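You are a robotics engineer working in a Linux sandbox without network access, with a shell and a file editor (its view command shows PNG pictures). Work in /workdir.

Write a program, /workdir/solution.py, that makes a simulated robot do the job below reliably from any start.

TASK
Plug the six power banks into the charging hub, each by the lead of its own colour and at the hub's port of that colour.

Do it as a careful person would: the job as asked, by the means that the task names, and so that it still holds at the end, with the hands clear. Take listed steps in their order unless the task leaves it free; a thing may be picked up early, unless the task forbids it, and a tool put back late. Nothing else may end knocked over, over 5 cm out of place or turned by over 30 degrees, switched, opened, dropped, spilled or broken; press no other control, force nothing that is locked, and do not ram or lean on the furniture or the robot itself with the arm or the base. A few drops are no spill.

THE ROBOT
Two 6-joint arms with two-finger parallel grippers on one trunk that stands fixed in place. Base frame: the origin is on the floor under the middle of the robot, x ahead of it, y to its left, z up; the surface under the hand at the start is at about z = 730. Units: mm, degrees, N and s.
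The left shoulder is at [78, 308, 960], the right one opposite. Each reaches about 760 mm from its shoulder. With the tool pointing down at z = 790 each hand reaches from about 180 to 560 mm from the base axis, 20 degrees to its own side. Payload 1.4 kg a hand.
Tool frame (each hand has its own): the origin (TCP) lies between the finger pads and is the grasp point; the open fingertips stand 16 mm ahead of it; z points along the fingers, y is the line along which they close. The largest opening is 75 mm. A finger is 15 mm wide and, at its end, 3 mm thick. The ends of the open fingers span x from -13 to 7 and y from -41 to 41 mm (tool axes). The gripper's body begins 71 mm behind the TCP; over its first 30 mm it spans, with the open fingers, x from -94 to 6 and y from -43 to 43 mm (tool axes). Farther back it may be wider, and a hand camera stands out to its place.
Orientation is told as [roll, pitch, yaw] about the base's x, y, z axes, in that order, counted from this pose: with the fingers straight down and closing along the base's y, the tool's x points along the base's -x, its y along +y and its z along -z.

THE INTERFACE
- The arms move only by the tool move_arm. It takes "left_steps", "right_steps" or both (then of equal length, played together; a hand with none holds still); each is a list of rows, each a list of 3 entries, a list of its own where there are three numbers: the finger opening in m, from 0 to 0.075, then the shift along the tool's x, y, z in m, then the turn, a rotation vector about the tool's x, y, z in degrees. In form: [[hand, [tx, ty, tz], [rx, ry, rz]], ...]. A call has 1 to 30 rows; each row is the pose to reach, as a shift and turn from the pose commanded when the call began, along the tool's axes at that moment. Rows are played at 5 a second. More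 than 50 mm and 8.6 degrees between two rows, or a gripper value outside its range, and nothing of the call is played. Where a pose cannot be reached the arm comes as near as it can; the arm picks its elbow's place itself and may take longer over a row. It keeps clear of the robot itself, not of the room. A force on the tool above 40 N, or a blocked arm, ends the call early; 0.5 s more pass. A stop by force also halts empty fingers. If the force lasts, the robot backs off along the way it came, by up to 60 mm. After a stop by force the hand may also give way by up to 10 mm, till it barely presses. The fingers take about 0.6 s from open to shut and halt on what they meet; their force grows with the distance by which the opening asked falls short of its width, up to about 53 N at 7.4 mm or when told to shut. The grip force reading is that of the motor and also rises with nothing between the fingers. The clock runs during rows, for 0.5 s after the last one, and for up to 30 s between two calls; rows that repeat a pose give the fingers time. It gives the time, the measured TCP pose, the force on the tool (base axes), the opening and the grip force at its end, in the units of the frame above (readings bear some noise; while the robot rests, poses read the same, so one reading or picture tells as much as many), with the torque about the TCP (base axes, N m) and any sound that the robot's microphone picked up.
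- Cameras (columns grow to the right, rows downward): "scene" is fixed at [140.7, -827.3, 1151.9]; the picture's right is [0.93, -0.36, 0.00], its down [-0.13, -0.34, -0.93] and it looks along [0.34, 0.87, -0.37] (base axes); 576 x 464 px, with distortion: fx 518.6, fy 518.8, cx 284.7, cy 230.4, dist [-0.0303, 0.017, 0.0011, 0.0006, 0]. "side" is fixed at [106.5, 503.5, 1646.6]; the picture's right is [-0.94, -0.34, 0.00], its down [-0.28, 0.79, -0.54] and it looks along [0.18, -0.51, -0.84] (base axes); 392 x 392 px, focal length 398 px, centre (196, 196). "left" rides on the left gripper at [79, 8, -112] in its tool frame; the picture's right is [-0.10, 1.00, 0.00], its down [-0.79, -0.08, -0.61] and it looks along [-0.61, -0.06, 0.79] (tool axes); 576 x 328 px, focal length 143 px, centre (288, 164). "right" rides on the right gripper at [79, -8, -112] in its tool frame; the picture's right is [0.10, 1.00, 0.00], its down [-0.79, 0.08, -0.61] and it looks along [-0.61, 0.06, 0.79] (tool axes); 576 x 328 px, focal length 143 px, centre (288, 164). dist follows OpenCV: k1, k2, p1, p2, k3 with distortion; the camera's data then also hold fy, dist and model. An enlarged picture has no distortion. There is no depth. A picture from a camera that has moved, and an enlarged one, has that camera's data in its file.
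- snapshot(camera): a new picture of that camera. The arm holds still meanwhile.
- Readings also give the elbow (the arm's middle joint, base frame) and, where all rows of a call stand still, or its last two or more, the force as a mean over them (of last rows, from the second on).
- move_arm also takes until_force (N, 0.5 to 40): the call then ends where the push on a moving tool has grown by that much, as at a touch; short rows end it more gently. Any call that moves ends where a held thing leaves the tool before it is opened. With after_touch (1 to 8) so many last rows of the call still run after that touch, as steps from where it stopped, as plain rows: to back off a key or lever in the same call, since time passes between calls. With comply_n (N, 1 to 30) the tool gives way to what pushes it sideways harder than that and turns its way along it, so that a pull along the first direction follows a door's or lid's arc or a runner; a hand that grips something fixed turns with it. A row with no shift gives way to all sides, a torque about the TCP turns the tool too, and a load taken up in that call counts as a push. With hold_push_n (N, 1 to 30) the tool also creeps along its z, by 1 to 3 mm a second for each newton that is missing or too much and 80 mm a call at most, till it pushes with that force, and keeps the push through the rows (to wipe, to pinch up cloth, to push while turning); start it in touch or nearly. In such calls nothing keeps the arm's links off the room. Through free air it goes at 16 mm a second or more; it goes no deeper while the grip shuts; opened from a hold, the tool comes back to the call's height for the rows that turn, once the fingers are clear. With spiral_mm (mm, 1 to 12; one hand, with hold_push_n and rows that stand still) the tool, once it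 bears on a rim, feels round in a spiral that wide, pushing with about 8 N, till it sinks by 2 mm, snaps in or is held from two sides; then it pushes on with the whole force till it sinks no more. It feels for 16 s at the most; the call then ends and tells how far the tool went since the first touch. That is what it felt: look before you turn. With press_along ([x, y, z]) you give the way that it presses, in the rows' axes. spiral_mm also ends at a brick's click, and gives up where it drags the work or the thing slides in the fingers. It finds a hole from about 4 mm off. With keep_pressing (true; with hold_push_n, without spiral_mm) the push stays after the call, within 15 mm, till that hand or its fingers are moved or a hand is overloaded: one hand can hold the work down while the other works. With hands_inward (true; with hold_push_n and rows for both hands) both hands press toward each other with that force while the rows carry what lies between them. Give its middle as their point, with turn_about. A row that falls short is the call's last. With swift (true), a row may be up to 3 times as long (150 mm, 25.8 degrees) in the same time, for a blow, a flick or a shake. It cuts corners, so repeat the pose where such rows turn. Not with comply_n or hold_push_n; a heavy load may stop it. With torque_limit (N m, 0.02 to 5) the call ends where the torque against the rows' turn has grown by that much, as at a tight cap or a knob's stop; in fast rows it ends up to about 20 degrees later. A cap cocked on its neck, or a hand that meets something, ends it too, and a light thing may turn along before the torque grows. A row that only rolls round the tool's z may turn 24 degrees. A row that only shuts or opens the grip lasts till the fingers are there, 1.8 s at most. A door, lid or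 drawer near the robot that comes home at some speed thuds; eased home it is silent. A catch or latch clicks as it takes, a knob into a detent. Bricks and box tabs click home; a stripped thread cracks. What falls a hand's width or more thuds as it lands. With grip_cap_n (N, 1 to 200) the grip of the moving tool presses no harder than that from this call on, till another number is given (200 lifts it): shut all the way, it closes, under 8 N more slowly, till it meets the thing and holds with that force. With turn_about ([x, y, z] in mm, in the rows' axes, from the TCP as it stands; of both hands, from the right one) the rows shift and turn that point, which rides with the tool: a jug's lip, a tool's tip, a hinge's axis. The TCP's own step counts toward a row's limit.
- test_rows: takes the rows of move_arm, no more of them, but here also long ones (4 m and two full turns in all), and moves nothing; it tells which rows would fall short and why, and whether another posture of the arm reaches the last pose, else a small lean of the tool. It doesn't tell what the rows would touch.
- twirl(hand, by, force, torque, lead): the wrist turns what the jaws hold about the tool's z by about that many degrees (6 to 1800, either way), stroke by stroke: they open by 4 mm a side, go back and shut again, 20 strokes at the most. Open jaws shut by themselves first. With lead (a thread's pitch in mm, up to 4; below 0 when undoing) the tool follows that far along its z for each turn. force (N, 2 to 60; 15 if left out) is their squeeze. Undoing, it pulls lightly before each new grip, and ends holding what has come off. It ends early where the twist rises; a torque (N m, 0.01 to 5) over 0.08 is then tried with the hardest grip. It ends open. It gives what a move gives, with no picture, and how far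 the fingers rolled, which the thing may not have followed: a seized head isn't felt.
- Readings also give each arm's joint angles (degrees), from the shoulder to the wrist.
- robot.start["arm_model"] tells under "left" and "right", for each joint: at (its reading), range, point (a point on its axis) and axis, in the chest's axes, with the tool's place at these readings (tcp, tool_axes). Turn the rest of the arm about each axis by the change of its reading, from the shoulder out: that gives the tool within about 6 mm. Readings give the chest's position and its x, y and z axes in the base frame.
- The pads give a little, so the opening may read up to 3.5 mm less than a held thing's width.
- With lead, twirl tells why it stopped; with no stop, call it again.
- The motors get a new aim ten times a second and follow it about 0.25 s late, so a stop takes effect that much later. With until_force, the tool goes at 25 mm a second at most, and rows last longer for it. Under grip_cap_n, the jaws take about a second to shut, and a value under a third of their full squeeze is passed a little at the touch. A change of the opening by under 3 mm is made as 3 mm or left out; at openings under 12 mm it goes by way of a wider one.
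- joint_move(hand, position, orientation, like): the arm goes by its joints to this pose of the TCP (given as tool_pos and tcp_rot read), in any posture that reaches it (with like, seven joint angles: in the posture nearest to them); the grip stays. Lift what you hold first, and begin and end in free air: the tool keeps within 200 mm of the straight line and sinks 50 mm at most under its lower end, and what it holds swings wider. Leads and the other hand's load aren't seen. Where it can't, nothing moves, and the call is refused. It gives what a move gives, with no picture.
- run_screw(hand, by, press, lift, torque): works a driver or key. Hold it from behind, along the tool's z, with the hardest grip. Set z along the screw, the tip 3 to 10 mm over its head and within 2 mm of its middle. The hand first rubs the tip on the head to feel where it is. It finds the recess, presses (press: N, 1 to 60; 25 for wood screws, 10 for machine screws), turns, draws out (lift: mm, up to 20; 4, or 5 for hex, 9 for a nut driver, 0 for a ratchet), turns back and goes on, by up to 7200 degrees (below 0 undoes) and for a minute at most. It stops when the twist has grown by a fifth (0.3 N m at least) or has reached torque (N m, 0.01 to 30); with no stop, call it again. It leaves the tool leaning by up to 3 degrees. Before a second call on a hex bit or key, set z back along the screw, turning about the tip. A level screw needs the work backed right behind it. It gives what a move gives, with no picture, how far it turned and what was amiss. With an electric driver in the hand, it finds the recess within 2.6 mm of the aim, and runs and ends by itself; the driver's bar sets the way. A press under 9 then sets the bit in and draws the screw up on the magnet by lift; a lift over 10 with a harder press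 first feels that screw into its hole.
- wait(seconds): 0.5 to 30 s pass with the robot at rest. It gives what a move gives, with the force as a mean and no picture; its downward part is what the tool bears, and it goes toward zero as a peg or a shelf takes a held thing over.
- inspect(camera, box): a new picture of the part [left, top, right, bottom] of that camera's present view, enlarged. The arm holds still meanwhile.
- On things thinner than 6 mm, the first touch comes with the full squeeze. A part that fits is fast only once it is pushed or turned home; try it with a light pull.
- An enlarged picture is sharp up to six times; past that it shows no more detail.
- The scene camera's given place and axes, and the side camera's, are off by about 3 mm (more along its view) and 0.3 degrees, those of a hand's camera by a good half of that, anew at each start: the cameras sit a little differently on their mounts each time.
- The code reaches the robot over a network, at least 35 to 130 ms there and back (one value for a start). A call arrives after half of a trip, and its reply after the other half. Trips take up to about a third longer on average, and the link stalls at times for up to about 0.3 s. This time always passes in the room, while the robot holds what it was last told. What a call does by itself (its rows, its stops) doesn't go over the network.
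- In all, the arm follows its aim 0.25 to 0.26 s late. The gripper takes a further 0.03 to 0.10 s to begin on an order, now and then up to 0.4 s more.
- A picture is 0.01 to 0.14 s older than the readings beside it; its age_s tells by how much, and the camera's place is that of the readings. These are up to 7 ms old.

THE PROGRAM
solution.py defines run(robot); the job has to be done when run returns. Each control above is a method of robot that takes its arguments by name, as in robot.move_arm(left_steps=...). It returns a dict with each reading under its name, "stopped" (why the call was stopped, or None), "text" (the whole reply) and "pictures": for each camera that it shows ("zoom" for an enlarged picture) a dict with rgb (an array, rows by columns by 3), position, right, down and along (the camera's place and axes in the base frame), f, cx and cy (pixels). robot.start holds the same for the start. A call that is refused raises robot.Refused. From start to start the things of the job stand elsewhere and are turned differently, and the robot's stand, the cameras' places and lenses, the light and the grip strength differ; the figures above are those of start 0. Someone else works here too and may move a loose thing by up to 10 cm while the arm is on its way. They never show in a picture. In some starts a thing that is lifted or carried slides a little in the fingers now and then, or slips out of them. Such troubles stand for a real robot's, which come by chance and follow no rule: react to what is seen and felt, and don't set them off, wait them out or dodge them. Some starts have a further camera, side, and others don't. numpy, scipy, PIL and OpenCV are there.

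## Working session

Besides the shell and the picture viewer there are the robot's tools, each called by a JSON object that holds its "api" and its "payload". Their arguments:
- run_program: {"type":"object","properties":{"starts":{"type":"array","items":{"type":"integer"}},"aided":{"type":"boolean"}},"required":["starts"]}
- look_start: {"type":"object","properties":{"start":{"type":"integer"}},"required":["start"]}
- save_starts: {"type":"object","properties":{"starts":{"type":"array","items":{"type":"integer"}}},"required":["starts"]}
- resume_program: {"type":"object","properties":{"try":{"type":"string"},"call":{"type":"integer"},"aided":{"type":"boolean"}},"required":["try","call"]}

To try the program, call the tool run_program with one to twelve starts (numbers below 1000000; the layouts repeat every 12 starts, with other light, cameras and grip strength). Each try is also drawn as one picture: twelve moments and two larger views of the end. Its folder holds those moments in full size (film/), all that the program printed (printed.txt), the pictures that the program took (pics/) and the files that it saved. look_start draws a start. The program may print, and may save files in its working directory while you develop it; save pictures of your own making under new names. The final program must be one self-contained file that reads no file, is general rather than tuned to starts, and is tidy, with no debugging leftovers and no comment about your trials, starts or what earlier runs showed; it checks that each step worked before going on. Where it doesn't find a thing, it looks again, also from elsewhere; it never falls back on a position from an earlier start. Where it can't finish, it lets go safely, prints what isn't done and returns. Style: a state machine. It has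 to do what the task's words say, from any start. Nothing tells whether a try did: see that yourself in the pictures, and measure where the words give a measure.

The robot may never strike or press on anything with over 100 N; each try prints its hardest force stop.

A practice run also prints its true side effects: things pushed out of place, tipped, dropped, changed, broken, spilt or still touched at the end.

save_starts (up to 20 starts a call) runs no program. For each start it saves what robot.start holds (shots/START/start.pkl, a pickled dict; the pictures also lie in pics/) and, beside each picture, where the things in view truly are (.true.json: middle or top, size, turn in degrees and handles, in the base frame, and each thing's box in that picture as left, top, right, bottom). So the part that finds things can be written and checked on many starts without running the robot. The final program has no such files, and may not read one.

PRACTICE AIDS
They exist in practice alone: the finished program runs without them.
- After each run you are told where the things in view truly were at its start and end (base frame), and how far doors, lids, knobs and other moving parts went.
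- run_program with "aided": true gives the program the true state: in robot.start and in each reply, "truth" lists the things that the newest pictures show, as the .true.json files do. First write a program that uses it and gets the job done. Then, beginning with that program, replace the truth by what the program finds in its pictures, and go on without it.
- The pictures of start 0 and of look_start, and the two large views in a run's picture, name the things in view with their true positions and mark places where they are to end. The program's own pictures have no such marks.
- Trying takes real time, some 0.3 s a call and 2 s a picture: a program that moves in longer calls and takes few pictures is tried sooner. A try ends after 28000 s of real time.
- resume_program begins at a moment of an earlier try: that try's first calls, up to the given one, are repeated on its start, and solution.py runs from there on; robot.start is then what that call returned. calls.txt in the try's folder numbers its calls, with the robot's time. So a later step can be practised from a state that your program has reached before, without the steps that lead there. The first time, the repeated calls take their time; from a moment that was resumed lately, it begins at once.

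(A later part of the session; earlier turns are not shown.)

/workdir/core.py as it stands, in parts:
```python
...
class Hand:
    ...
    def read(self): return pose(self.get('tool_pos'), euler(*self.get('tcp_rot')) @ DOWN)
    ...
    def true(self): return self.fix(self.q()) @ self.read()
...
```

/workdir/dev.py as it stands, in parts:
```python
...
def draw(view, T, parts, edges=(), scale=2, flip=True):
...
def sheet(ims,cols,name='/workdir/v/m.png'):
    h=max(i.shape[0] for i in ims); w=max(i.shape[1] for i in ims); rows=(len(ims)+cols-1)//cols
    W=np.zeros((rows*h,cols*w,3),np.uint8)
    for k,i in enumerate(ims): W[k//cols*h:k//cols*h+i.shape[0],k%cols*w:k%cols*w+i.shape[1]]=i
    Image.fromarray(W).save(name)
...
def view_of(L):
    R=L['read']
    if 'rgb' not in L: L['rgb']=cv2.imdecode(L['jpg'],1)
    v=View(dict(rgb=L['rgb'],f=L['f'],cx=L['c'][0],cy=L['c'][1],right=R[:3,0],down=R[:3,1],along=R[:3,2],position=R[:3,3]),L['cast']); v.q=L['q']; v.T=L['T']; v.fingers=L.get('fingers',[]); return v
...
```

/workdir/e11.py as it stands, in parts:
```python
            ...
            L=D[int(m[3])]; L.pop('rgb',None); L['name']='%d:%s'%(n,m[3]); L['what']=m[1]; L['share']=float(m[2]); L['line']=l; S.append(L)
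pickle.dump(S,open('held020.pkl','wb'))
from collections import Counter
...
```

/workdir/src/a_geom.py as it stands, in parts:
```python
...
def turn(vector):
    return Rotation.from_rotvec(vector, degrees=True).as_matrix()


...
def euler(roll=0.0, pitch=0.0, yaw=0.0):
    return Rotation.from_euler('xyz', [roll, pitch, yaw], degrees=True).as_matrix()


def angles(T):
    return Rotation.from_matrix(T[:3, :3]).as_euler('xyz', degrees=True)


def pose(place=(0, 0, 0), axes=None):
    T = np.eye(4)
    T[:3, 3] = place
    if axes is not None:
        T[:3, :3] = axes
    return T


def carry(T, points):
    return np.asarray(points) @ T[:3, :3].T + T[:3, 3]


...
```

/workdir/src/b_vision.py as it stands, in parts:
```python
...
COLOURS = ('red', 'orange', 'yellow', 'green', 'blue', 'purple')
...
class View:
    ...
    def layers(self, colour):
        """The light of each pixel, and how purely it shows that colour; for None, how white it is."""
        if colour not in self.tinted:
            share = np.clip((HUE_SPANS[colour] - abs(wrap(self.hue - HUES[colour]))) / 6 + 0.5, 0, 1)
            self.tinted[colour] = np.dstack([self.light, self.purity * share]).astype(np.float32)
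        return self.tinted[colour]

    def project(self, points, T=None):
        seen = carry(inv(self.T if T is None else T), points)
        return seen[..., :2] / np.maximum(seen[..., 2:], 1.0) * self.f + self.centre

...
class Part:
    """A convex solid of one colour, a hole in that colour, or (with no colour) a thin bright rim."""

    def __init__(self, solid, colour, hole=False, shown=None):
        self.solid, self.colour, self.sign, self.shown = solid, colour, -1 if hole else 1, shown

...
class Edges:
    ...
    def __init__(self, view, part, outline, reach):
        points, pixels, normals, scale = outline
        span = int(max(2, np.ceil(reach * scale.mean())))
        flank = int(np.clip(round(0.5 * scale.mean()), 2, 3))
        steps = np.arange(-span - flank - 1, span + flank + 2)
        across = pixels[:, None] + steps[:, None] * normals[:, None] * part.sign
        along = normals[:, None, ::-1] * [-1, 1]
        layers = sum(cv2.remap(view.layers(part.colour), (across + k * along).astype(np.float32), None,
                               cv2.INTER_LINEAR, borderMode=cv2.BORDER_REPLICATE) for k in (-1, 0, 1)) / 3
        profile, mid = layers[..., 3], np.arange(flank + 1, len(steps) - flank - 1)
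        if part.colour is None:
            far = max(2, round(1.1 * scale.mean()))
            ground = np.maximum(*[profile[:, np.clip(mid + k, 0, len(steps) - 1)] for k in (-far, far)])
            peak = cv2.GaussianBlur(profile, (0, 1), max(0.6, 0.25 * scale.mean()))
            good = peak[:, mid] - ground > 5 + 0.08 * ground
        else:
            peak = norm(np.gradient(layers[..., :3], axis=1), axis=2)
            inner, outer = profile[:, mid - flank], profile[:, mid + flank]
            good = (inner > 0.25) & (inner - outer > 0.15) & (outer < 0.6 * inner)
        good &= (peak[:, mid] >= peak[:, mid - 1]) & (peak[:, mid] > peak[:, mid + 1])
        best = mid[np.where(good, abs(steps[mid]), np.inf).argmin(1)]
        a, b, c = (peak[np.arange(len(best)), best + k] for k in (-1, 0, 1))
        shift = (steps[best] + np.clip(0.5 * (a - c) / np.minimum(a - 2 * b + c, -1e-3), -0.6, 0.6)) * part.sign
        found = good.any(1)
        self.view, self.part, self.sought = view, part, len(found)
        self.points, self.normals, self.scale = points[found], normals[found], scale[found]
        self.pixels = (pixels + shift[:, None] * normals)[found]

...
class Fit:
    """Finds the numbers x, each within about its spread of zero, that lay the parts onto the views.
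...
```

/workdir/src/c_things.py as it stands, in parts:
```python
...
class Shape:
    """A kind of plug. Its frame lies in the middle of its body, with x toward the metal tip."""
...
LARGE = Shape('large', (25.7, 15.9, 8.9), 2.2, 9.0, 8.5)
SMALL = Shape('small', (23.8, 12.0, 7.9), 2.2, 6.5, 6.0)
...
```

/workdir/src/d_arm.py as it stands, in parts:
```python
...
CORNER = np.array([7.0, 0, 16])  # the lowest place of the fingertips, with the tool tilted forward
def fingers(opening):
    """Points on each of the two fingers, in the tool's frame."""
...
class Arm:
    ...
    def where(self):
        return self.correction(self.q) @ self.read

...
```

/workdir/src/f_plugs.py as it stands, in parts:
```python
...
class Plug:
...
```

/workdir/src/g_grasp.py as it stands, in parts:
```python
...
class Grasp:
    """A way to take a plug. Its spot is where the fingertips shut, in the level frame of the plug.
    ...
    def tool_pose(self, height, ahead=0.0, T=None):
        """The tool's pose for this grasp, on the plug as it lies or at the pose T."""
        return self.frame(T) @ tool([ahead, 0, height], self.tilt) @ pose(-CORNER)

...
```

View /workdir/v/m.png

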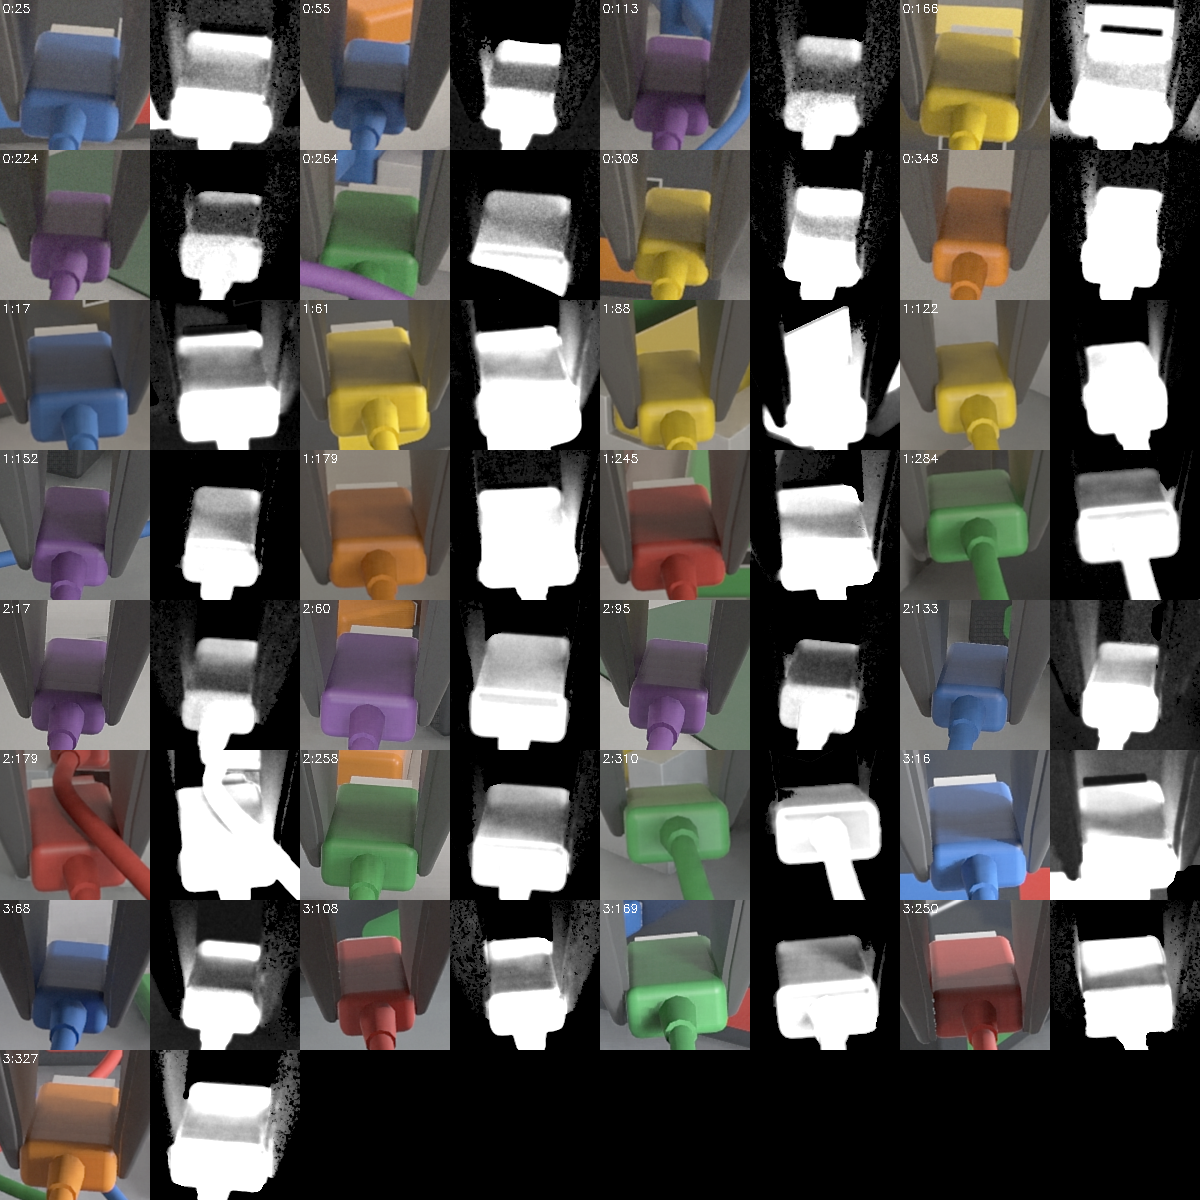

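```bash
cd /workdir && python - <<'EOF'
import re
s=open('src/b_vision.py').read()
s=s.replace("good = (inner > 0.25) & (inner - outer > 0.15) & (outer < 0.6 * inner)","good = (inner > part.faint) & (inner - outer > 0.6 * part.faint) & (outer < 0.6 * inner)")
s=s.replace("def __init__(self, solid, colour, hole=False, shown=None):\n        self.solid, self.colour, self.sign, self.shown = solid, colour, -1 if hole else 1, shown",
"def __init__(self, solid, colour, hole=False, shown=None, faint=0.25):\n        self.solid, self.colour, self.sign, self.shown, self.faint = solid, colour, -1 if hole else 1, shown, faint")
open('src/b_vision.py','w').write(s)
EOF
cat > e12.py <<'EOF'
from dev import *
S=[L for L in pickle.load(open('held020.pkl','rb')) if L['what']=='held' and L['tag'] in sys.argv[1].split(',')]
def overlap(view,T,shape,colour):
    tint=np.clip((view.layers(colour)[...,3]-0.04)/0.08,0,1)
    ring=cv2.convexHull(view.project(carry(T,shape.body)).astype(np.float32))
    m=np.zeros(tint.shape,np.uint8); cv2.fillConvexPoly(m,(ring*16).astype(np.int32),1,shift=4)
    k=int(round(2*view.f/norm(T[:3,3]-view.T[:3,3])))
    out=cv2.dilate(m,np.ones((2*k+1,)*2,np.uint8))-m
    return tint[m>0].mean()-tint[out>0].mean()
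def seek(v,hand,shape,c):
    nominal=hand@inv(Grasp(Plug(c,shape,pose())).tool_pose(0))@pose([0,0,shape.half[2]])
    R=[]
    for pitch in (-16,-8,0,8,16,24):
      for rise in (-3,0,3):
        st=nominal@pose([5-shape.half[0],0,rise],euler(pitch=pitch))@pose([shape.half[0]-5,0,0])
        pl=lambda x,_=None: st@pose(x[:3],turn(x[3:]))
        fit=Fit([v],[Part(shape.body,c,faint=.09)],pl,[4,1,3,2,6,2],(3,2,1,.6,.4))
        T=pl(fit.x); R.append((fit.share,overlap(v,T,shape,c),T))
    return nominal,R
ims=[]; a,b=map(int,sys.argv[2:4])
for L in S[a:b]:
    v=view_of(L); shape=SMALL if L['shape']=='small' else LARGE; c=L['colour']
    hand=v.T@inv(v.read)@L['hand']
    t=time.time(); nominal,R=seek(v,hand,shape,c); R.sort(key=lambda r:-r[0]-r[1]); sh,ov,T=R[0]
    d=inv(nominal)@T; o=inv(nominal)@L['plug']
    alt=[r for r in R if abs(angles(inv(T)@r[2])[1])>4]
    print(L['name'],'%.2f %.2f'%(sh,ov),d[:3,3].round(1),angles(d).round(1),'old %.2f %.0f'%(L['share'],angles(o)[1]),'alt %.2f %.2f %.0f'%(*alt[0][:2],angles(inv(nominal)@alt[0][2])[1]) if alt else '')
    v.rgb=(255*(v.rgb/255.)**.7).astype(np.uint8); im=draw(v,T,[Part(shape.body,c)],(),1,False); u=v.project(T[:3,3]).astype(int)
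    im=np.pad(im,((80,400),(80,400),(0,0)))[u[1]:u[1]+160,u[0]:u[0]+160][::-1,::-1].copy(); cv2.putText(im,L['name'],(2,12),0,.4,(255,255,255)); ims.append(im)
sheet(ims,8)
EOF
time python e12.py lift 0 58
```

```text
0:25 0.70 0.50 [-2.7 -1.4  1.1] [-0.7  0.3 -0.1] old 0.57 -1 alt 0.50 0.36 14
0:38 0.60 0.49 [-3.3 -1.3  1.9] [0.5 1.5 1.1] old 0.53 1 alt 0.58 0.36 30
0:55 0.77 0.69 [ 1.1 -0.6  0.2] [1.1 0.9 0.5] old 0.54 2 alt 0.55 0.68 -7
0:81 0.64 0.40 [ 5.2 -0.8 -1.8] [-0.4 -3.1 -0.4] old 0.55 -1 alt 0.57 0.43 -17
0:113 0.64 0.57 [ 0.5 -1.2  0.2] [ 0.6 -1.5  1.5] old 0.50 -0 alt 0.58 0.49 29
0:135 0.73 0.78 [-3.  -1.9  0.3] [0.1 0.3 0.2] old 0.73 0 alt 0.57 0.55 18
0:166 0.63 0.51 [-2.5 -1.2  3.1] [ -0.8 -18.9   1.8] old 0.56 0 alt 0.66 0.41 -0
0:189 0.80 0.74 [ 1.7 -1.5 -1.7] [ 0.3 -0.9  1.5] old 0.57 -1 alt 0.61 0.61 9
0:224 0.79 0.74 [-9.7 -1.2  3.6] [-0.6  7.   0.7] old 0.46 3 alt 0.78 0.58 29
0:238 0.79 0.73 [-9.9 -1.3  3.6] [-0.3  7.4  0.6] old 0.46 3 alt 0.78 0.59 29
0:264 0.68 0.79 [ 2.6 -1.7 -0.9] [0.8 7.  1.7] old 0.47 7 alt 0.62 0.76 2
0:281 0.58 0.75 [-1.3 -2.4 -1.1] [ 0.   1.  -1.2] old 0.60 1 alt 0.44 0.62 11
0:308 0.76 0.62 [ 3.2 -0.6 -1.3] [-0.5 -3.   0.2] old 0.72 -2 alt 0.59 0.59 -15
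0:334 0.80 0.66 [ 6.8 -1.5 -3.3] [-0.5 -2.9 -0.3] old 0.75 -1 alt 0.65 0.68 1
0:348 0.78 0.71 [-4.8 -1.8  0.8] [-0.4  1.   1. ] old 0.75 -0 alt 0.56 0.60 6
0:375 0.84 0.78 [-14.   -1.8   6.8] [ 0.4 15.8  1.2] old 0.61 12 alt 0.71 0.52 30
1:17 0.75 0.58 [-2.2 -0.   0.7] [ 0.  0. -1.] old 0.60 0 alt 0.57 0.42 23
1:35 0.77 0.61 [ 1.4 -0.3  1.3] [-0.5  1.  -0.2] old 0.67 0 alt 0.73 0.51 27
1:61 0.56 0.56 [-4.1 -0.   1.2] [-0.3 -3.8 -0.9] old 0.49 -4 alt 0.47 0.50 2
1:72 0.67 0.57 [-5.8 -0.1  2.3] [ 0.8 -0.1 -1.3] old 0.60 2 alt 0.45 0.56 -5
1:88 0.60 0.59 [-4.1 -1.   3.8] [ -0.1 -13.7  -1.7] old 0.48 -14 alt 0.50 0.64 -23
1:109 0.67 0.72 [-5.7 -0.6  3.3] [ 0.2  6.5 -1.5] old 0.62 5 alt 0.53 0.58 -7
1:122 0.73 0.73 [-8.3 -0.5  2.2] [-0.3  7.8  0. ] old 0.71 5 alt 0.50 0.63 -2
1:135 0.71 0.67 [-5.3 -0.4  2.5] [-1.7  2.3 -3.7] old 0.54 2 alt 0.55 0.46 19
1:152 0.76 0.82 [ 1.8 -0.3  0.9] [ 0.3 -2.2  0.1] old 0.61 -1 alt 0.68 0.78 -14
1:164 0.88 0.80 [-0.3 -0.7  0.9] [-0.6 -0.9  0.9] old 0.75 -1 alt 0.60 0.58 8
1:179 0.74 0.73 [-0.7 -0.4  1.6] [ 1.4  3.3 -0.9] old 0.71 3 alt 0.48 0.54 24
1:227 0.76 0.77 [-6.6 -0.5  1.9] [ 0.8  5.4 -0.9] old 0.76 5 alt 0.55 0.61 19
1:245 0.70 0.72 [ 5.1 -0.7 -1.2] [-0.  -1.4 -0.4] old 0.61 -0 alt 0.48 0.54 26
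1:263 0.77 0.74 [-1.6 -0.8 -0. ] [ 0.1 -0.2 -1.2] old 0.57 -0 alt 0.54 0.67 -9
1:284 0.82 0.82 [-4.5 -0.2  3.1] [-0.3 10.8 -0.1] old 0.52 31 alt 0.67 0.53 27
1:350 0.82 0.71 [-9.7  0.4  4.5] [-1.1 14.4 -0.8] old 0.82 31 alt 0.79 0.52 28
2:17 0.63 0.68 [-2.9  0.5  1.9] [0.3 1.3 2.5] old 0.53 -0 alt 0.58 0.52 29
2:31 0.70 0.65 [-5.   0.6  0.2] [-1.8  0.8 -2. ] old 0.70 0 alt 0.56 0.49 15
2:60 0.73 0.77 [-0.6  0.9  0.1] [-0.1 -0.4  0.4] old 0.63 0 alt 0.57 0.56 24
2:71 0.71 0.77 [-5.2  0.1  1.7] [1.1 1.6 2. ] old 0.61 1 alt 0.62 0.56 15
2:95 0.74 0.76 [-6.7  0.3  1.8] [0.9 4.7 2. ] old 0.49 4 alt 0.74 0.56 31
2:120 0.74 0.43 [-5.7 -1.2  2.9] [-0.5  4.7 -1.9] old 0.71 5 alt 0.56 0.42 27
2:133 0.61 0.54 [-5.7  0.5  3.3] [ 0.   6.7 -0.2] old 0.56 6 alt 0.54 0.42 26
2:167 0.64 0.75 [-0.1 -1.   2.4] [-0.6  0.3 -1.2] old 0.60 1 alt 0.56 0.70 -11
2:179 0.52 0.53 [ 3.2 -1.2  0.2] [ 0.3 -2.4 -0.2] old 0.49 -1 alt 0.44 0.49 23
2:240 0.76 0.76 [-7.2 -0.2  1.2] [-0.2  6.2 -1. ] old 0.50 6 alt 0.69 0.56 29
2:258 0.80 0.80 [ 0.1  0.4 -0.6] [-0.1 -0.4  0.6] old 0.68 -0 alt 0.58 0.55 18
2:281 0.77 0.73 [-6.   0.5  1.9] [ 0.6  1.5 -0.4] old 0.66 2 alt 0.65 0.59 15
2:310 0.86 0.81 [-9.2 -0.9  1.6] [ 0.4 18.9 -0.3] old 0.70 31 alt 0.66 0.79 39
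2:381 0.82 0.82 [-5.8  1.2 -0.4] [1.  1.  0.8] old 0.63 1 alt 0.62 0.62 10
3:16 0.59 0.28 [3.4 1.5 0.3] [ 0.2 -3.2 -0.2] old 0.50 -1 alt 0.47 0.24 -16
3:31 0.62 0.42 [ 0.8  1.9 -1.3] [ 1.  -1.6  1.7] old 0.50 2 alt 0.61 0.43 -6
3:68 0.62 0.49 [-2.7  0.9 -0.1] [0.7 3.8 0.9] old 0.50 4 alt 0.62 0.39 29
3:89 0.66 0.54 [-5.   1.   0.4] [0.3 3.8 0.8] old 0.49 3 alt 0.50 0.49 10
3:108 0.72 0.58 [-3.7  0.8  2.9] [-0.7  0.7 -1.2] old 0.53 0 alt 0.51 0.53 -11
3:123 0.62 0.72 [-7.3  1.4  4.5] [-0.8  2.7 -2.3] old 0.53 1 alt 0.67 0.63 -5
3:169 0.83 0.80 [-1.1  1.1  1.4] [-0.8  4.2 -0.7] old 0.57 4 alt 0.50 0.68 -8
3:234 0.47 0.46 [-4.4  1.4 -0.4] [ -1.  -26.2  -0.3] old 0.30 -11 alt 0.42 0.47 -8
3:250 0.70 0.71 [3.5 1.1 2.4] [-0.3  1.3  0.6] old 0.58 1 alt 0.76 0.49 26
3:273 0.79 0.74 [-7.8  1.2  2.2] [-0.6  3.5 -1.6] old 0.60 3 alt 0.54 0.54 24
3:327 0.57 0.62 [-11.5   0.1   3.9] [-0.1  4.6  0.9] old 0.58 1 alt 0.59 0.57 0
3:349 0.67 0.56 [ 4.   1.5 -0.3] [1.9 8.2 0.5] old 0.67 8 alt 0.70 0.46 27
real	0m5.834s
user	0m5.894s
sys	0m0.100s
```

View /workdir/v/m.png

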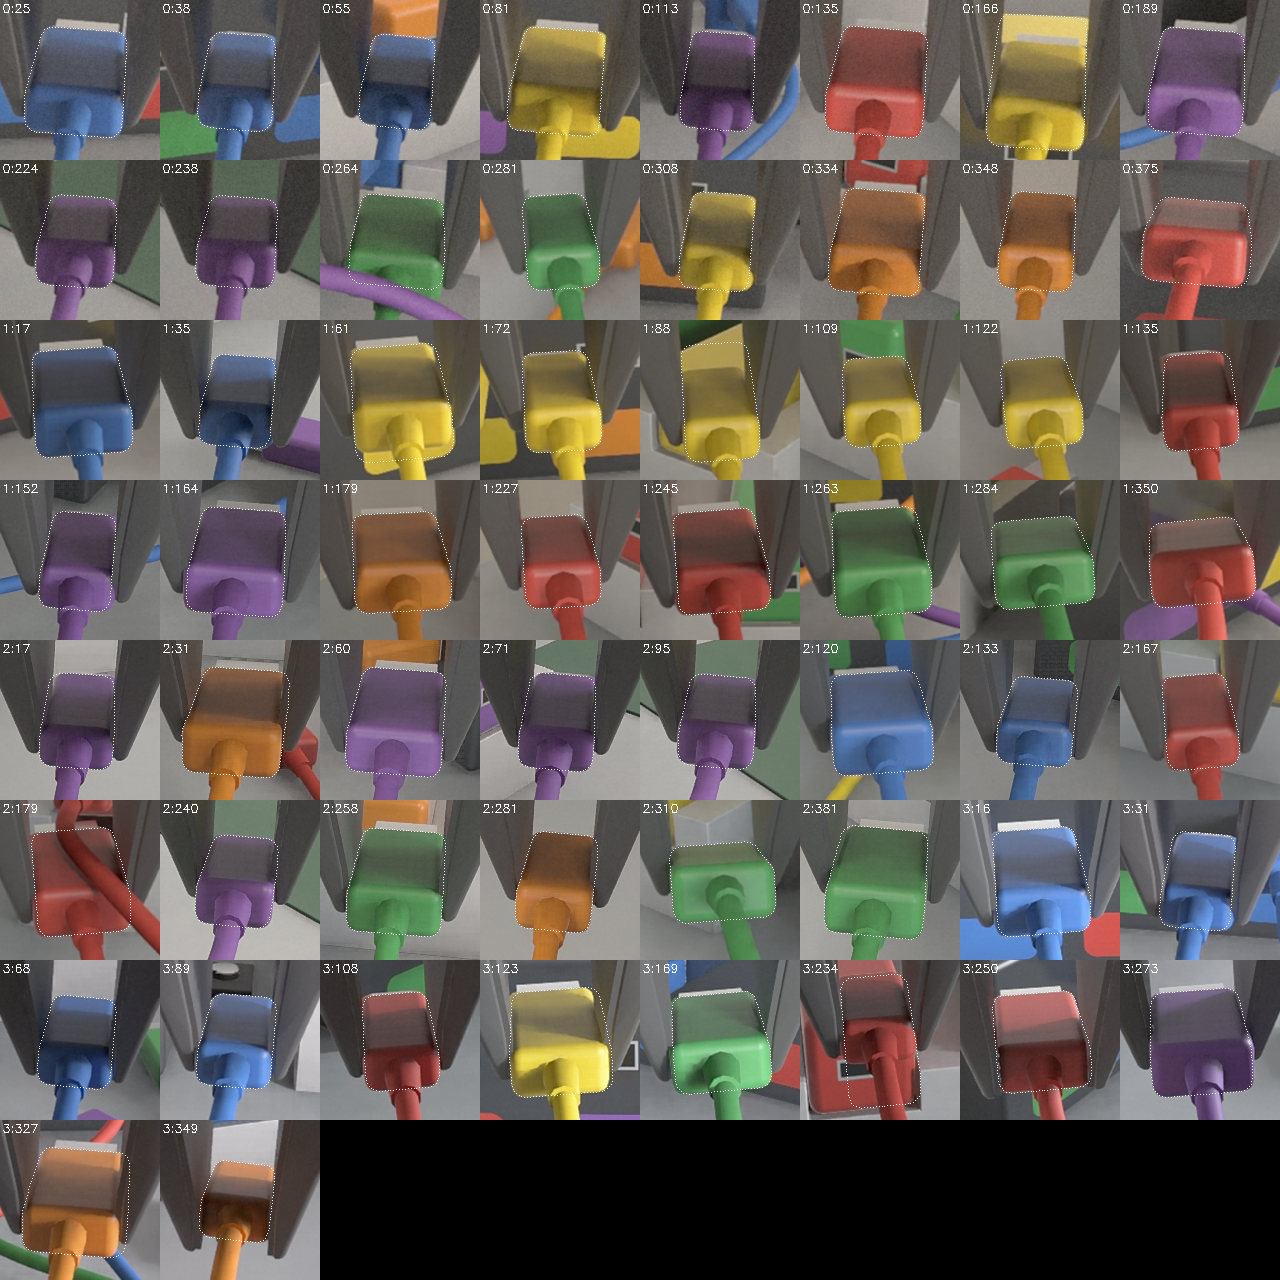

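```bash
cd /workdir && for k in 224 375 334 348; do grep -B9 -A9 -E "#$k$" runs/020_start0/out.txt | cut -c1-150; echo; done
```

```text
choose gL(-88,-216,12):0.6/6.0 gS(-100,-276,16):0.3/7.7 rL(-37,17,-9):3.0/6.0 rS(-62,101,51):3.1/7.4 pS(-68,-267,-51):6.0/-2.3 yS(-57,-99,-3):0.0/2.8 
> study purple small plug @522 714s
  study [-67.9 -261.8 4.0] [-0.7 0.1 -50.8] 1.13 #220
  grasp right firm play 14 sweep 0 cost 0.0 first 0.0 snag 0 
  hover 0.57 [1.6 -1.4 0.4] 4.4 [-2.4 2.0 -50.6] #222
  err [7.7 4.9 7.3]
  err [0.1 -1.1 1.0]
  down 0.49 [0.9 -2.0 0.2] corner [0.1 2.7 2.1] #223
  gap 11.3 [0.6 -2.3 1.9]
  held 0.46 [-0.1 -0.8 -0.1] [-0.1 0.8 -1.3] gap 11.3 corner [5.8 0.7 1.1] #224
> offer  @536 732s
  held first 0.26
  held 0.53 [-1.5 -0.3 -3.2] [-1.1 25.0 -2.4] gap 11.3 corner [7.6 0.8 2.4] #226
TROUBLE its port does not show
   ! 743.5 stopped in row 5 (right hand): the force on the tool passed its limit at 59 N (the readings are from after the stop); the commanded pose is
TROUBLE the right arm was stopped: stopped in row 5 (right hand): the force on the tool passed its limit at 59 N (the readings are from after the stop
> scan  @546 747s
choose gL(-88,-213,11):0.1/5.3 gS(-102,-274,14):0.1/7.2 rL(-34,20,2):3.0/5.8 rS(-53,104,51):3.0/7.2 pS(-71,-264,-49):12.0/3.7 yL(-65,-100,-8):9.6/10.4
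> study purple small plug @557 761s

> study red large plug @873 1196s
  study [-22.1 19.9 4.6] [-1.1 0.0 -4.4] 1.09 #370
  grasp right firm play 9 sweep 0 cost 0.4 first 0.0 snag 0 
  hover 0.56 [-1.6 -0.3 0.1] 4.7 [0.5 6.3 -1.5] #372
  err [0.9 2.4 6.8]
  err [-0.6 0.9 0.7]
  down 0.56 [4.5 -2.8 -1.0] corner [-5.4 3.2 0.6] #373
  down 0.58 [0.2 0.3 0.0] corner [-1.4 1.6 0.2] #374
  gap 15.0 [1.7 2.5 0.1]
  held 0.61 [-0.3 -0.8 1.1] [-0.9 0.1 -2.5] gap 15.0 corner [7.7 0.7 -1.4] #375
> offer  @889 1216s
  held 0.46 [-0.2 -0.3 -0.1] [-0.1 -0.0 -0.9] gap 15.0 corner [7.9 0.9 -1.3] #377
  tip [-5.7 4.2 4.3] #378
  tip [5.5 -0.6 4.8] #379
TROUBLE something is in the way of its port
MAXCALLS
real 2012s cpu 123s calls 901 sim 1233

choose rL(-26,20,-4):3.0/5.8 rS(-53,105,51):3.0/7.2 pS(-134,-115,-70):15.0/7.0 oL(-56,233,28):0.0/4.6 oS(-75,273,22):0.7/6.7
> study orange large plug @778 1061s
  study [-56.6 233.9 4.4] [-0.0 0.0 24.8] 1.18 #330
  grasp right firm play 14 sweep 0 cost 0.0 first 0.0 snag 0 
  hover 0.86 [-1.2 0.2 1.5] 5.9 [0.3 -0.2 24.8] #332
  err [-0.1 4.6 9.9]
  err [-3.0 2.0 -0.3]
  down 0.91 [1.6 -2.4 -0.2] corner [-1.8 5.3 1.2] #333
  gap 14.7 [-0.2 5.1 1.5]
  held 0.75 [2.6 -1.8 -1.0] [-0.1 -1.1 1.1] gap 14.7 corner [2.2 2.0 1.4] #334
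> offer  @792 1080s
  held 0.68 [0.0 0.5 0.4] [0.2 -0.3 0.6] gap 14.7 corner [2.2 1.6 1.0] #336
  tip [-5.0 5.5 3.1] #337
  tip [1.9 -0.6 0.7] #338
  tip [0.2 -1.6 -1.0] #339
  tip [0.6 1.9 0.9] #340
  tip [0.7 0.3 0.3] #341
  go [0.6 0.3 0.4]
   ! 1104.7 None snap

> study orange small plug @811 1109s
  study [-87.4 248.0 3.9] [-0.1 -0.0 57.9] 1.13 #344
  grasp right firm play 14 sweep 0 cost 0.0 first 0.0 snag 0 
  hover 0.63 [0.1 -2.0 0.9] 4.8 [0.5 -1.2 57.7] #346
  err [1.6 3.7 8.1]
  err [-2.1 3.3 -0.6]
  err [0.4 1.3 1.4]
  down 0.69 [2.0 -1.1 0.2] corner [-1.2 2.8 2.2] #347
  gap 11.3 [2.8 2.6 3.0]
  held 0.75 [-0.2 -1.8 1.8] [-0.5 0.7 0.4] gap 11.3 corner [8.0 1.8 0.2] #348
> offer  @827 1133s
  held 0.53 [0.1 0.7 0.3] [0.2 0.5 0.4] gap 11.3 corner [7.9 1.2 -0.1] #350
  tip [-3.0 3.3 2.4] #351
  tip [-1.0 1.7 1.0] #352
  tip [-0.0 1.0 0.2] #353
  tip [-0.2 -0.4 0.9] #354
  go [-0.0 -0.3 0.8]
   ! 1155.3 None snap
  tip [7.8 0.7 3.5] #355
```

```bash
cd /workdir && cat > e13.py <<'EOF'
from dev import *
exec(open('e12.py').read().split('ims=[]')[0].split('\n',2)[2])
S={L['name']:L for L in pickle.load(open('held020.pkl','rb'))}
ims=[]
for n in sys.argv[1:]:
    L=S[n]; v=view_of(L); shape=SMALL if L['shape']=='small' else LARGE; c=L['colour']
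    hand=v.T@inv(v.read)@L['hand']
    nominal,R=seek(v,hand,shape,c); R.sort(key=lambda r:-r[0]-r[1]); T=R[0][2]
    v.rgb=(255*(v.rgb/255.)**.7).astype(np.uint8)
    for P in (L['plug'],T):
        s=3; im=draw(v,P,[Part(shape.body,c)],(),s,False); u=(v.project(T[:3,3])*s).astype(int)
        for f in v.fingers[0][:2],: pass
        for y in (-1,1):
            p=(v.project(carry(hand,[7,y*L['gap']/2,16]))+.5)*s; cv2.circle(im,tuple(p.astype(int)),3,(255,0,0),-1)
        im=np.pad(im,((210,400),(200,400),(0,0)))[u[1]:u[1]+420,u[0]:u[0]+400][::-1,::-1].copy(); cv2.putText(im,L['name']+' %.0f'%norm(P[:3,3]-v.T[:3,3]),(2,12),0,.5,(255,255,255)); ims.append(im)
sheet(ims,4)
EOF
python e13.py 0:224 0:375 0:334 2:240
```

```text
(no output)
```

View /workdir/v/m.png

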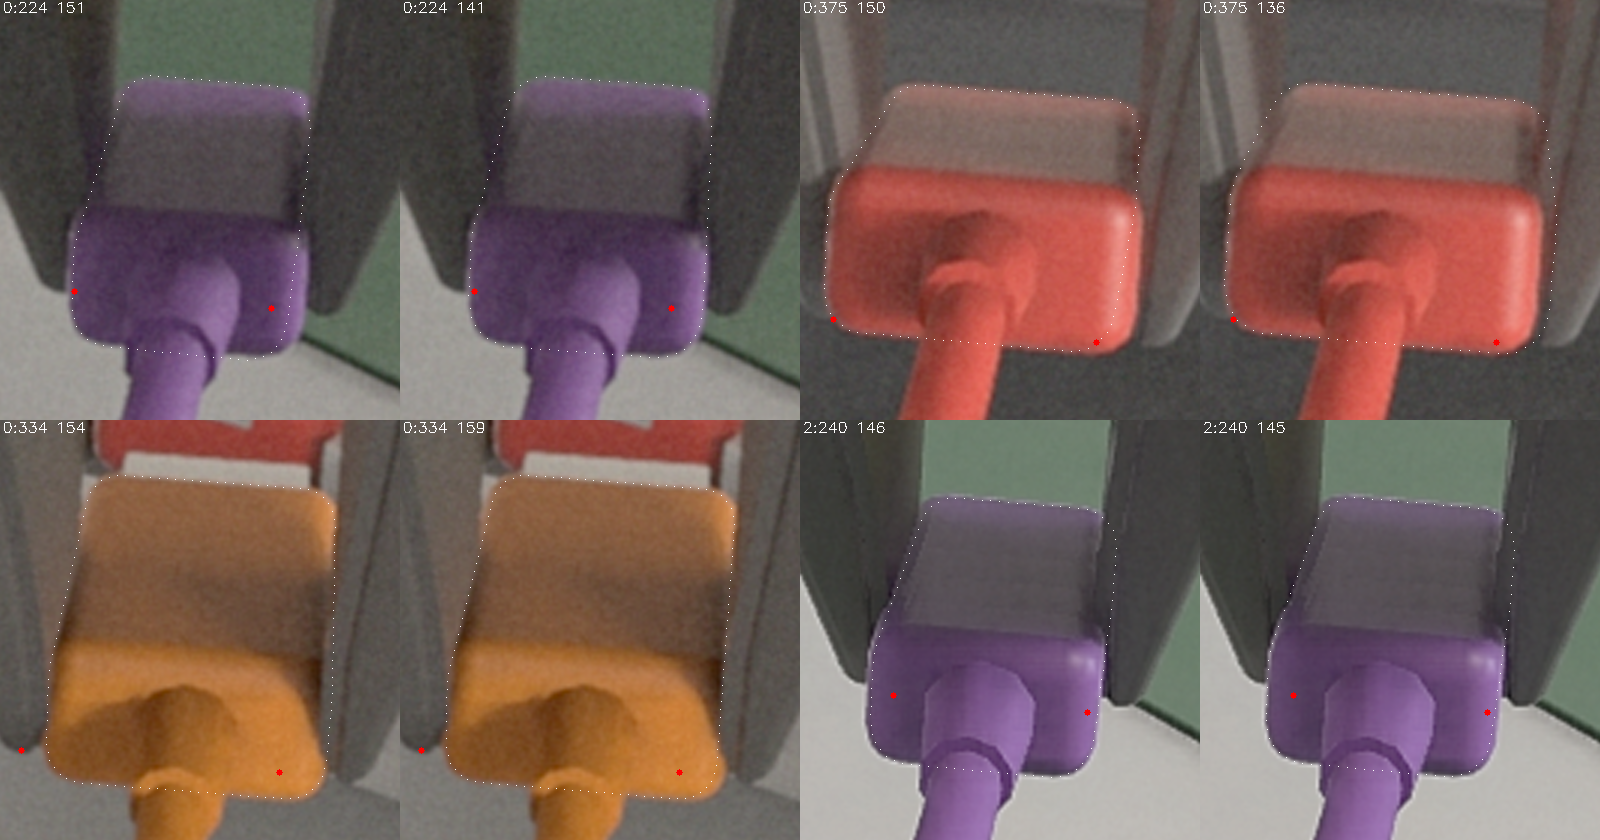

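```bash
cd /workdir && python - <<'EOF'
s=open('src/b_vision.py').read()
s=s.replace("""            good = peak[:, mid] - ground > 5 + 0.08 * ground
""","""            good = peak[:, mid] - ground > 5 + 0.08 * ground
            strength = 1.0
""")
s=s.replace("""(outer < 0.6 * inner)
""","""(outer < 0.6 * inner)
            strength = peak[:, mid] * (inner - outer)
""")
s=s.replace("best = mid[np.where(good, abs(steps[mid]), np.inf).argmin(1)]","best = mid[np.where(good, strength / (1 + (2 * steps[mid] / span) ** 2), -1).argmax(1)]")
open('src/b_vision.py','w').write(s)
EOF
cat > e14.py <<'EOF'
from dev import *
S=[L for L in pickle.load(open('held020.pkl','rb')) if L['what']=='down']
from collections import defaultdict
G=defaultdict(list); ims=[]
for L in S:
    v=view_of(L); shape=SMALL if L['shape']=='small' else LARGE; c=L['colour']
    hand=v.T@inv(v.read)@L['hand']; st=L['plug']
    pl=lambda x,_=None: st@pose(x[:3],turn(x[3:]))
    fit=Fit([v],[Part(shape.body,c,faint=.09)],pl,[8,3,4,2,4,4],(4,3,2,1,.6,.4))
    T=pl(fit.x); corner=carry(inv(T)@hand,CORNER)+shape.half*[1,0,1]
    G[L['name'][0]+L['side']].append('%s %s%s %.2f corner %s read z %.1f old %s ang %s'%(L['name'],COLOURS[c][0],shape.name[0],fit.share,corner.round(1),carry(hand,CORNER)[2],(carry(inv(st)@hand,CORNER)+shape.half*[1,0,1]).round(1)[0],angles(T)[:2].round(1)))
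for k in sorted(G)[:int(sys.argv[1])]:
    print(k); print('\n'.join(G[k]))
EOF
python e14.py 4
```

```text
0left
0:16 rs 0.83 corner [ 9.5  0.5 -1.5] read z 2.1 old 5.4 ang [0.1 2.8]
0:280 gs 0.74 corner [ 7.4 -2.   0.2] read z 2.9 old 5.3 ang [0.5 2.1]
0right
0:24 bl 0.89 corner [4.7 1.1 0. ] read z 0.7 old 5.0 ang [ 0.1 -1. ]
0:37 bs 0.89 corner [ 7.5  1.  -1.6] read z 0.3 old 6.3 ang [-0.6  0.6]
0:54 bs 0.80 corner [ 6.5 -1.5 -1.8] read z 1.0 old 4.5 ang [-0.3  2.7]
0:80 yl 0.91 corner [3.2 0.1 0. ] read z 1.3 old 3.2 ang [-0.2 -0.9]
0:111 ps 0.83 corner [ 4.7 -1.4 -1.2] read z 2.2 old 1.9 ang [-0.6  1.2]
0:112 ps 0.78 corner [ 4.6 -0.9 -0.8] read z 2.1 old 2.6 ang [-0.9  0.6]
0:134 rl 0.89 corner [ 7.6 -1.4  0.5] read z 1.5 old 6.2 ang [ 0.7 -0.3]
0:165 yl 0.76 corner [ 6.5  1.3 -1.1] read z 0.6 old 6.2 ang [-0.4 -4.6]
0:188 pl 0.79 corner [ 6.5 -2.  -0.1] read z 3.1 old 2.3 ang [0.4 0.8]
0:203 ps 0.82 corner [28.7  0.8 -1.1] read z 3.4 old 16.7 ang [-1.4  6.9]
0:204 ps 0.85 corner [27.8  2.6 -1.4] read z 3.4 old 14.6 ang [-1.4  7.2]
0:205 ps 0.88 corner [21.4  3.8 -1.8] read z 3.5 old 9.7 ang [-1.8  6.4]
0:223 ps 0.88 corner [13.6  3.2 -2.7] read z 2.1 old 5.2 ang [-1.3  6.5]
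0:237 ps 0.88 corner [15.4  6.6 -2.6] read z 2.9 old 3.0 ang [-1.4  7.8]
0:263 gl 0.87 corner [ 3.1 -0.5 -1. ] read z 3.5 old 3.5 ang [-0.3  8.4]
0:275 gs 0.83 corner [ 6.7  1.8 -1.5] read z 0.1 old 5.0 ang [-0.6  0.4]
0:307 ys 0.89 corner [10.1  2.2 -3. ] read z 1.7 old 4.6 ang [-1.7  2.1]
0:333 ol 0.91 corner [ 3.1  5.2 -0.1] read z 1.2 old 3.2 ang [0.4 0.2]
0:347 os 0.86 corner [ 9.   3.  -1.7] read z 2.2 old 3.7 ang [0.4 1.8]
0:373 rl 0.70 corner [10.6  3.1 -4.2] read z 0.6 old 0.4 ang [ 0.1 14.3]
0:374 rl 0.68 corner [13.9  1.5 -3.5] read z 0.2 old 4.5 ang [-0.1 14.4]
1left
1:16 bl 0.81 corner [ 5.3 -0.5 -0.1] read z 0.4 old 6.2 ang [ 0.1 -0.6]
1:28 bs 0.86 corner [16.6 -0.6 -0.7] read z 2.7 old 12.6 ang [-0.1  2.3]
1:29 bs 0.89 corner [11.7 -0.8 -3.7] read z -0.2 old 7.8 ang [0.2 2.6]
1:60 yl 0.78 corner [ 6.2 -1.3 -1.4] read z 0.0 old 6.2 ang [-0.1 -4.3]
1:71 ys 0.83 corner [13.  -1.1 -3.2] read z 0.5 old 8.0 ang [1.2 2.8]
1:85 ys 0.83 corner [12.  -5.3 -2.4] read z -0.2 old 10.9 ang [1. 2.]
1:86 ys 0.89 corner [11.6 -4.9 -2.4] read z -0.1 old 11.1 ang [0.5 1.8]
1:87 ys 0.77 corner [11.9 -4.9 -2.5] read z -0.1 old 11.3 ang [0.3 2.2]
1:108 ys 0.79 corner [13.   0.5 -4.1] read z -0.3 old 5.6 ang [0.8 8. ]
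1:121 ys 0.79 corner [14.6 -4.  -2. ] read z 1.8 old 7.8 ang [0.7 7.9]
1:134 rs 0.89 corner [ 7.6 -0.3 -1.6] read z -0.3 old 7.1 ang [-0.2  0.7]
1:178 ol 0.81 corner [ 2.6 -0.9  0.1] read z 1.4 old 4.2 ang [1.4 1.7]
1:192 os 0.14 corner [ 4.8 -5.   6.2] read z 7.0 old 5.7 ang [1.5 0.2]
1:200 os 0.00 corner [ 5.3 -0.1  6.4] read z 7.6 old 5.3 ang [ 1.3 -1.1]
1:208 os 0.16 corner [ 5.2 -5.7  7.9] read z 9.2 old 5.7 ang [ 2.  -1.5]
1:216 os 0.16 corner [ 9.9 -8.8  7.8] read z 7.8 old 5.6 ang [ 3.1 -0.7]
1:224 rs 0.85 corner [13.7 -3.8 -3. ] read z 0.4 old 10.1 ang [-0.2  6. ]
1:225 rs 0.82 corner [13.5 -4.2 -2.9] read z 0.3 old 11.9 ang [-0.   5.8]
1:226 rs 0.85 corner [12.8 -3.9 -2.8] read z 0.2 old 12.4 ang [-0.   5.5]
1:244 rl 0.93 corner [ 4.3 -3.3 -0. ] read z 0.2 old 5.2 ang [ 0.4 -0.1]
1:262 gl 0.84 corner [ 6.4 -2.5  0.4] read z 1.8 old 6.6 ang [ 0.9 -0.2]
1:283 gl 0.90 corner [10.   0.1 -3.3] read z 0.0 old 5.9 ang [ 0.4 10.5]
1:349 rl 0.84 corner [16.9  1.7 -4. ] read z -0.2 old 4.3 ang [-7.  14.9]
1right
1:34 bs 0.82 corner [10.3  3.5 -4.3] read z -0.2 old 4.1 ang [-0.8  3.2]
1:151 ps 0.86 corner [ 9.3  1.2 -4.5] read z -0.1 old 3.9 ang [0.7 1.8]
1:163 pl 0.91 corner [ 8.2  1.1 -2.3] read z 1.2 old 4.4 ang [0.7 0.7]
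1:257 gl 0.91 corner [ 6.9  0.6 -2.3] read z 2.9 old 4.0 ang [0.4 0.8]
```

```bash
cd /workdir && python - <<'EOF'
import json,glob
for n in (0,3,7):
    f=sorted(glob.glob('shots/%d/pics/*scene*.true.json'%n))[0]
    d=json.load(open(f))
    d=d if isinstance(d,list) else d.get('things',d)
    for t in d[:4]: print({k:v for k,v in t.items() if k!='box'})
EOF
```

```text
{'name': 'orange lead', 'centre': [355.0, 100.0, 732.0], 'corners': [[271.0, 80.0, 732.0], [286.0, 47.0, 732.0], [457.0, 125.0, 735.0], [439.0, 166.0, 734.0]], 'top_z': 735.0}
{'name': 'orange large plug', 'centre': [474.0, 134.0, 734.0], 'size': [16.0, 9.0, 43.0], 'yaw': -64.0, 'tilt': 90, 'foot_top_z': [730.0, 739.0]}
{'name': 'orange small plug', 'centre': [455.0, 173.0, 734.0], 'size': [12.0, 8.0, 38.0], 'yaw': -64.0, 'tilt': 90, 'foot_top_z': [730.0, 738.0]}
{'name': 'red lead', 'centre': [349.0, 65.0, 732.0], 'corners': [[262.0, 81.0, 732.0], [261.0, 50.0, 732.0], [453.0, 42.0, 734.0], [452.0, 86.0, 734.0]], 'top_z': 734.0}
{'name': 'orange lead', 'centre': [291.0, 216.0, 732.0], 'corners': [[205.0, 201.0, 732.0], [219.0, 168.0, 732.0], [394.0, 236.0, 734.0], [379.0, 277.0, 734.0]], 'top_z': 734.0}
{'name': 'orange large plug', 'centre': [412.0, 243.0, 734.0], 'size': [16.0, 9.0, 43.0], 'yaw': -67.0, 'tilt': 90, 'foot_top_z': [730.0, 739.0]}
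{'name': 'orange small plug', 'centre': [394.0, 284.0, 734.0], 'size': [12.0, 8.0, 38.0], 'yaw': -67.0, 'tilt': 90, 'foot_top_z': [730.0, 738.0]}
{'name': 'red lead', 'centre': [358.0, 222.0, 734.0], 'corners': [[271.0, 231.0, 735.0], [442.0, 173.0, 734.0], [468.0, 209.0, 734.0], [279.0, 261.0, 733.0]], 'top_z': 737.0}
{'name': 'orange lead', 'centre': [286.0, 275.0, 732.0], 'corners': [[201.0, 293.0, 732.0], [201.0, 257.0, 732.0], [388.0, 254.0, 734.0], [390.0, 298.0, 734.0]], 'top_z': 734.0}
{'name': 'orange large plug', 'centre': [408.0, 255.0, 734.0], 'size': [16.0, 9.0, 43.0], 'yaw': -89.0, 'tilt': 90, 'foot_top_z': [730.0, 739.0]}
{'name': 'orange small plug', 'centre': [407.0, 299.0, 734.0], 'size': [12.0, 8.0, 38.0], 'yaw': -89.0, 'tilt': 90, 'foot_top_z': [730.0, 738.0]}
{'name': 'red lead', 'centre': [263.0, 188.0, 734.0], 'corners': [[174.0, 197.0, 730.0], [177.0, 166.0, 730.0], [365.0, 172.0, 736.0], [367.0, 219.0, 734.0]], 'top_z': 737.0}
```

```bash
cd /workdir && cat > e15.py <<'EOF'
from dev import *
S=[L for L in pickle.load(open('held020.pkl','rb')) if L['what']=='down']
from collections import defaultdict
V=[view_of(L) for L in S]
for small in ((23.8,12,7.9),(23.8,12.3,8.0),(23.8,12.45,8.0)):
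  SM=Shape('small',small,2.2,6.5,6); G=defaultdict(list)
  for L,v in zip(S,V):
    shape=SM if L['shape']=='small' else LARGE; c=L['colour']
    hand=v.T@inv(v.read)@L['hand']; st=L['plug']
    pl=lambda x,_=None: st@pose(x[:3],turn(x[3:]))
    fit=Fit([v],[Part(shape.body,c,faint=.09)],pl,[8,3,4,2,4,4],(4,3,2,1,.6,.4))
    T=pl(fit.x); corner=carry(inv(T)@hand,CORNER)+shape.half*[1,0,1]
    if fit.share>.75 and abs(angles(T)[1])<3: G[L['name'][0]+L['side'],shape.name].append((corner[2],angles(T)[1],fit.share))
  print(small)
  for k in sorted(G): a=np.array(G[k]); print('  ',k,len(a),np.median(a,0),a.std(0))
EOF
python e15.py
```

```text
(23.8, 12, 7.9)
   ('0left', 'small') 1 [-1.48  2.83  0.83] [0. 0. 0.]
   ('0right', 'large') 5 [ 0.03 -0.33  0.89] [0.24 0.68 0.04]
   ('0right', 'small') 7 [-1.64  1.19  0.83] [0.62 0.83 0.04]
   ('1left', 'large') 4 [ 0.03 -0.13  0.83] [0.2  0.88 0.05]
   ('1left', 'small') 7 [-2.43  2.19  0.86] [0.91 0.65 0.04]
   ('1right', 'large') 2 [-2.29  0.75  0.91] [0.04 0.05 0.  ]
   ('1right', 'small') 1 [-4.51  1.81  0.86] [0. 0. 0.]
   ('2left', 'large') 3 [-2.1   2.78  0.88] [0.3  0.18 0.02]
   ('2left', 'small') 1 [-3.06  1.8   0.89] [0. 0. 0.]
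   ('2right', 'large') 6 [0.28 0.1  0.89] [0.65 0.94 0.02]
   ('2right', 'small') 5 [-2.52  1.11  0.89] [1.2  0.37 0.03]
   ('3left', 'large') 6 [-1.88  0.41  0.91] [0.51 0.5  0.04]
   ('3left', 'small') 2 [-3.14  0.88  0.86] [0.15 0.47 0.  ]
   ('3right', 'large') 2 [ 1.82 -0.38  0.86] [0.13 0.3  0.  ]
   ('3right', 'small') 1 [-0.02  0.2   0.89] [0. 0. 0.]
(23.8, 12.3, 8.0)
   ('0left', 'small') 2 [0.47 1.95 0.86] [0.45 0.02 0.  ]
   ('0right', 'large') 5 [ 0.03 -0.33  0.89] [0.24 0.68 0.04]
   ('0right', 'small') 7 [0.07 0.41 0.86] [0.69 1.05 0.02]
   ('1left', 'large') 4 [ 0.03 -0.13  0.83] [0.2  0.88 0.05]
   ('1left', 'small') 6 [-1.02  1.14  0.82] [0.86 0.27 0.02]
   ('1right', 'large') 2 [-2.29  0.75  0.91] [0.04 0.05 0.  ]
   ('1right', 'small') 2 [-2.83  1.52  0.86] [0.02 1.01 0.  ]
   ('2left', 'large') 3 [-2.1   2.78  0.88] [0.3  0.18 0.02]
   ('2left', 'small') 1 [-1.28  0.72  0.89] [0. 0. 0.]
   ('2right', 'large') 6 [0.28 0.1  0.89] [0.65 0.94 0.02]
   ('2right', 'small') 5 [-0.96  0.4   0.89] [1.28 0.4  0.01]
   ('3left', 'large') 6 [-1.88  0.41  0.91] [0.51 0.5  0.04]
   ('3left', 'small') 3 [-1.81  0.66  0.86] [0.34 0.52 0.01]
   ('3right', 'large') 2 [ 1.82 -0.38  0.86] [0.13 0.3  0.  ]
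   ('3right', 'small') 1 [ 1.76 -0.45  0.89] [0. 0. 0.]
(23.8, 12.45, 8.0)
   ('0left', 'small') 2 [1.89 0.85 0.81] [0.86 0.31 0.  ]
   ('0right', 'large') 5 [ 0.03 -0.33  0.89] [0.24 0.68 0.04]
   ('0right', 'small') 7 [ 0.41 -0.25  0.86] [0.68 1.13 0.02]
   ('1left', 'large') 4 [ 0.03 -0.13  0.83] [0.2  0.88 0.05]
   ('1left', 'small') 7 [-0.28  0.51  0.86] [0.82 0.72 0.04]
   ('1right', 'large') 2 [-2.29  0.75  0.91] [0.04 0.05 0.  ]
   ('1right', 'small') 2 [-2.06  1.12  0.88] [0.04 0.91 0.01]
   ('2left', 'large') 3 [-2.1   2.78  0.88] [0.3  0.18 0.02]
   ('2left', 'small') 1 [-0.4   0.16  0.89] [0. 0. 0.]
   ('2right', 'large') 6 [0.28 0.1  0.89] [0.65 0.94 0.02]
   ('2right', 'small') 5 [-0.25 -0.33  0.89] [1.35 0.48 0.03]
   ('3left', 'large') 6 [-1.88  0.41  0.91] [0.51 0.5  0.04]
   ('3left', 'small') 2 [-0.74 -0.57  0.84] [0.13 0.42 0.  ]
   ('3right', 'large') 2 [ 1.82 -0.38  0.86] [0.13 0.3  0.  ]
   ('3right', 'small') 1 [ 2.67 -1.32  0.89] [0. 0. 0.]
```

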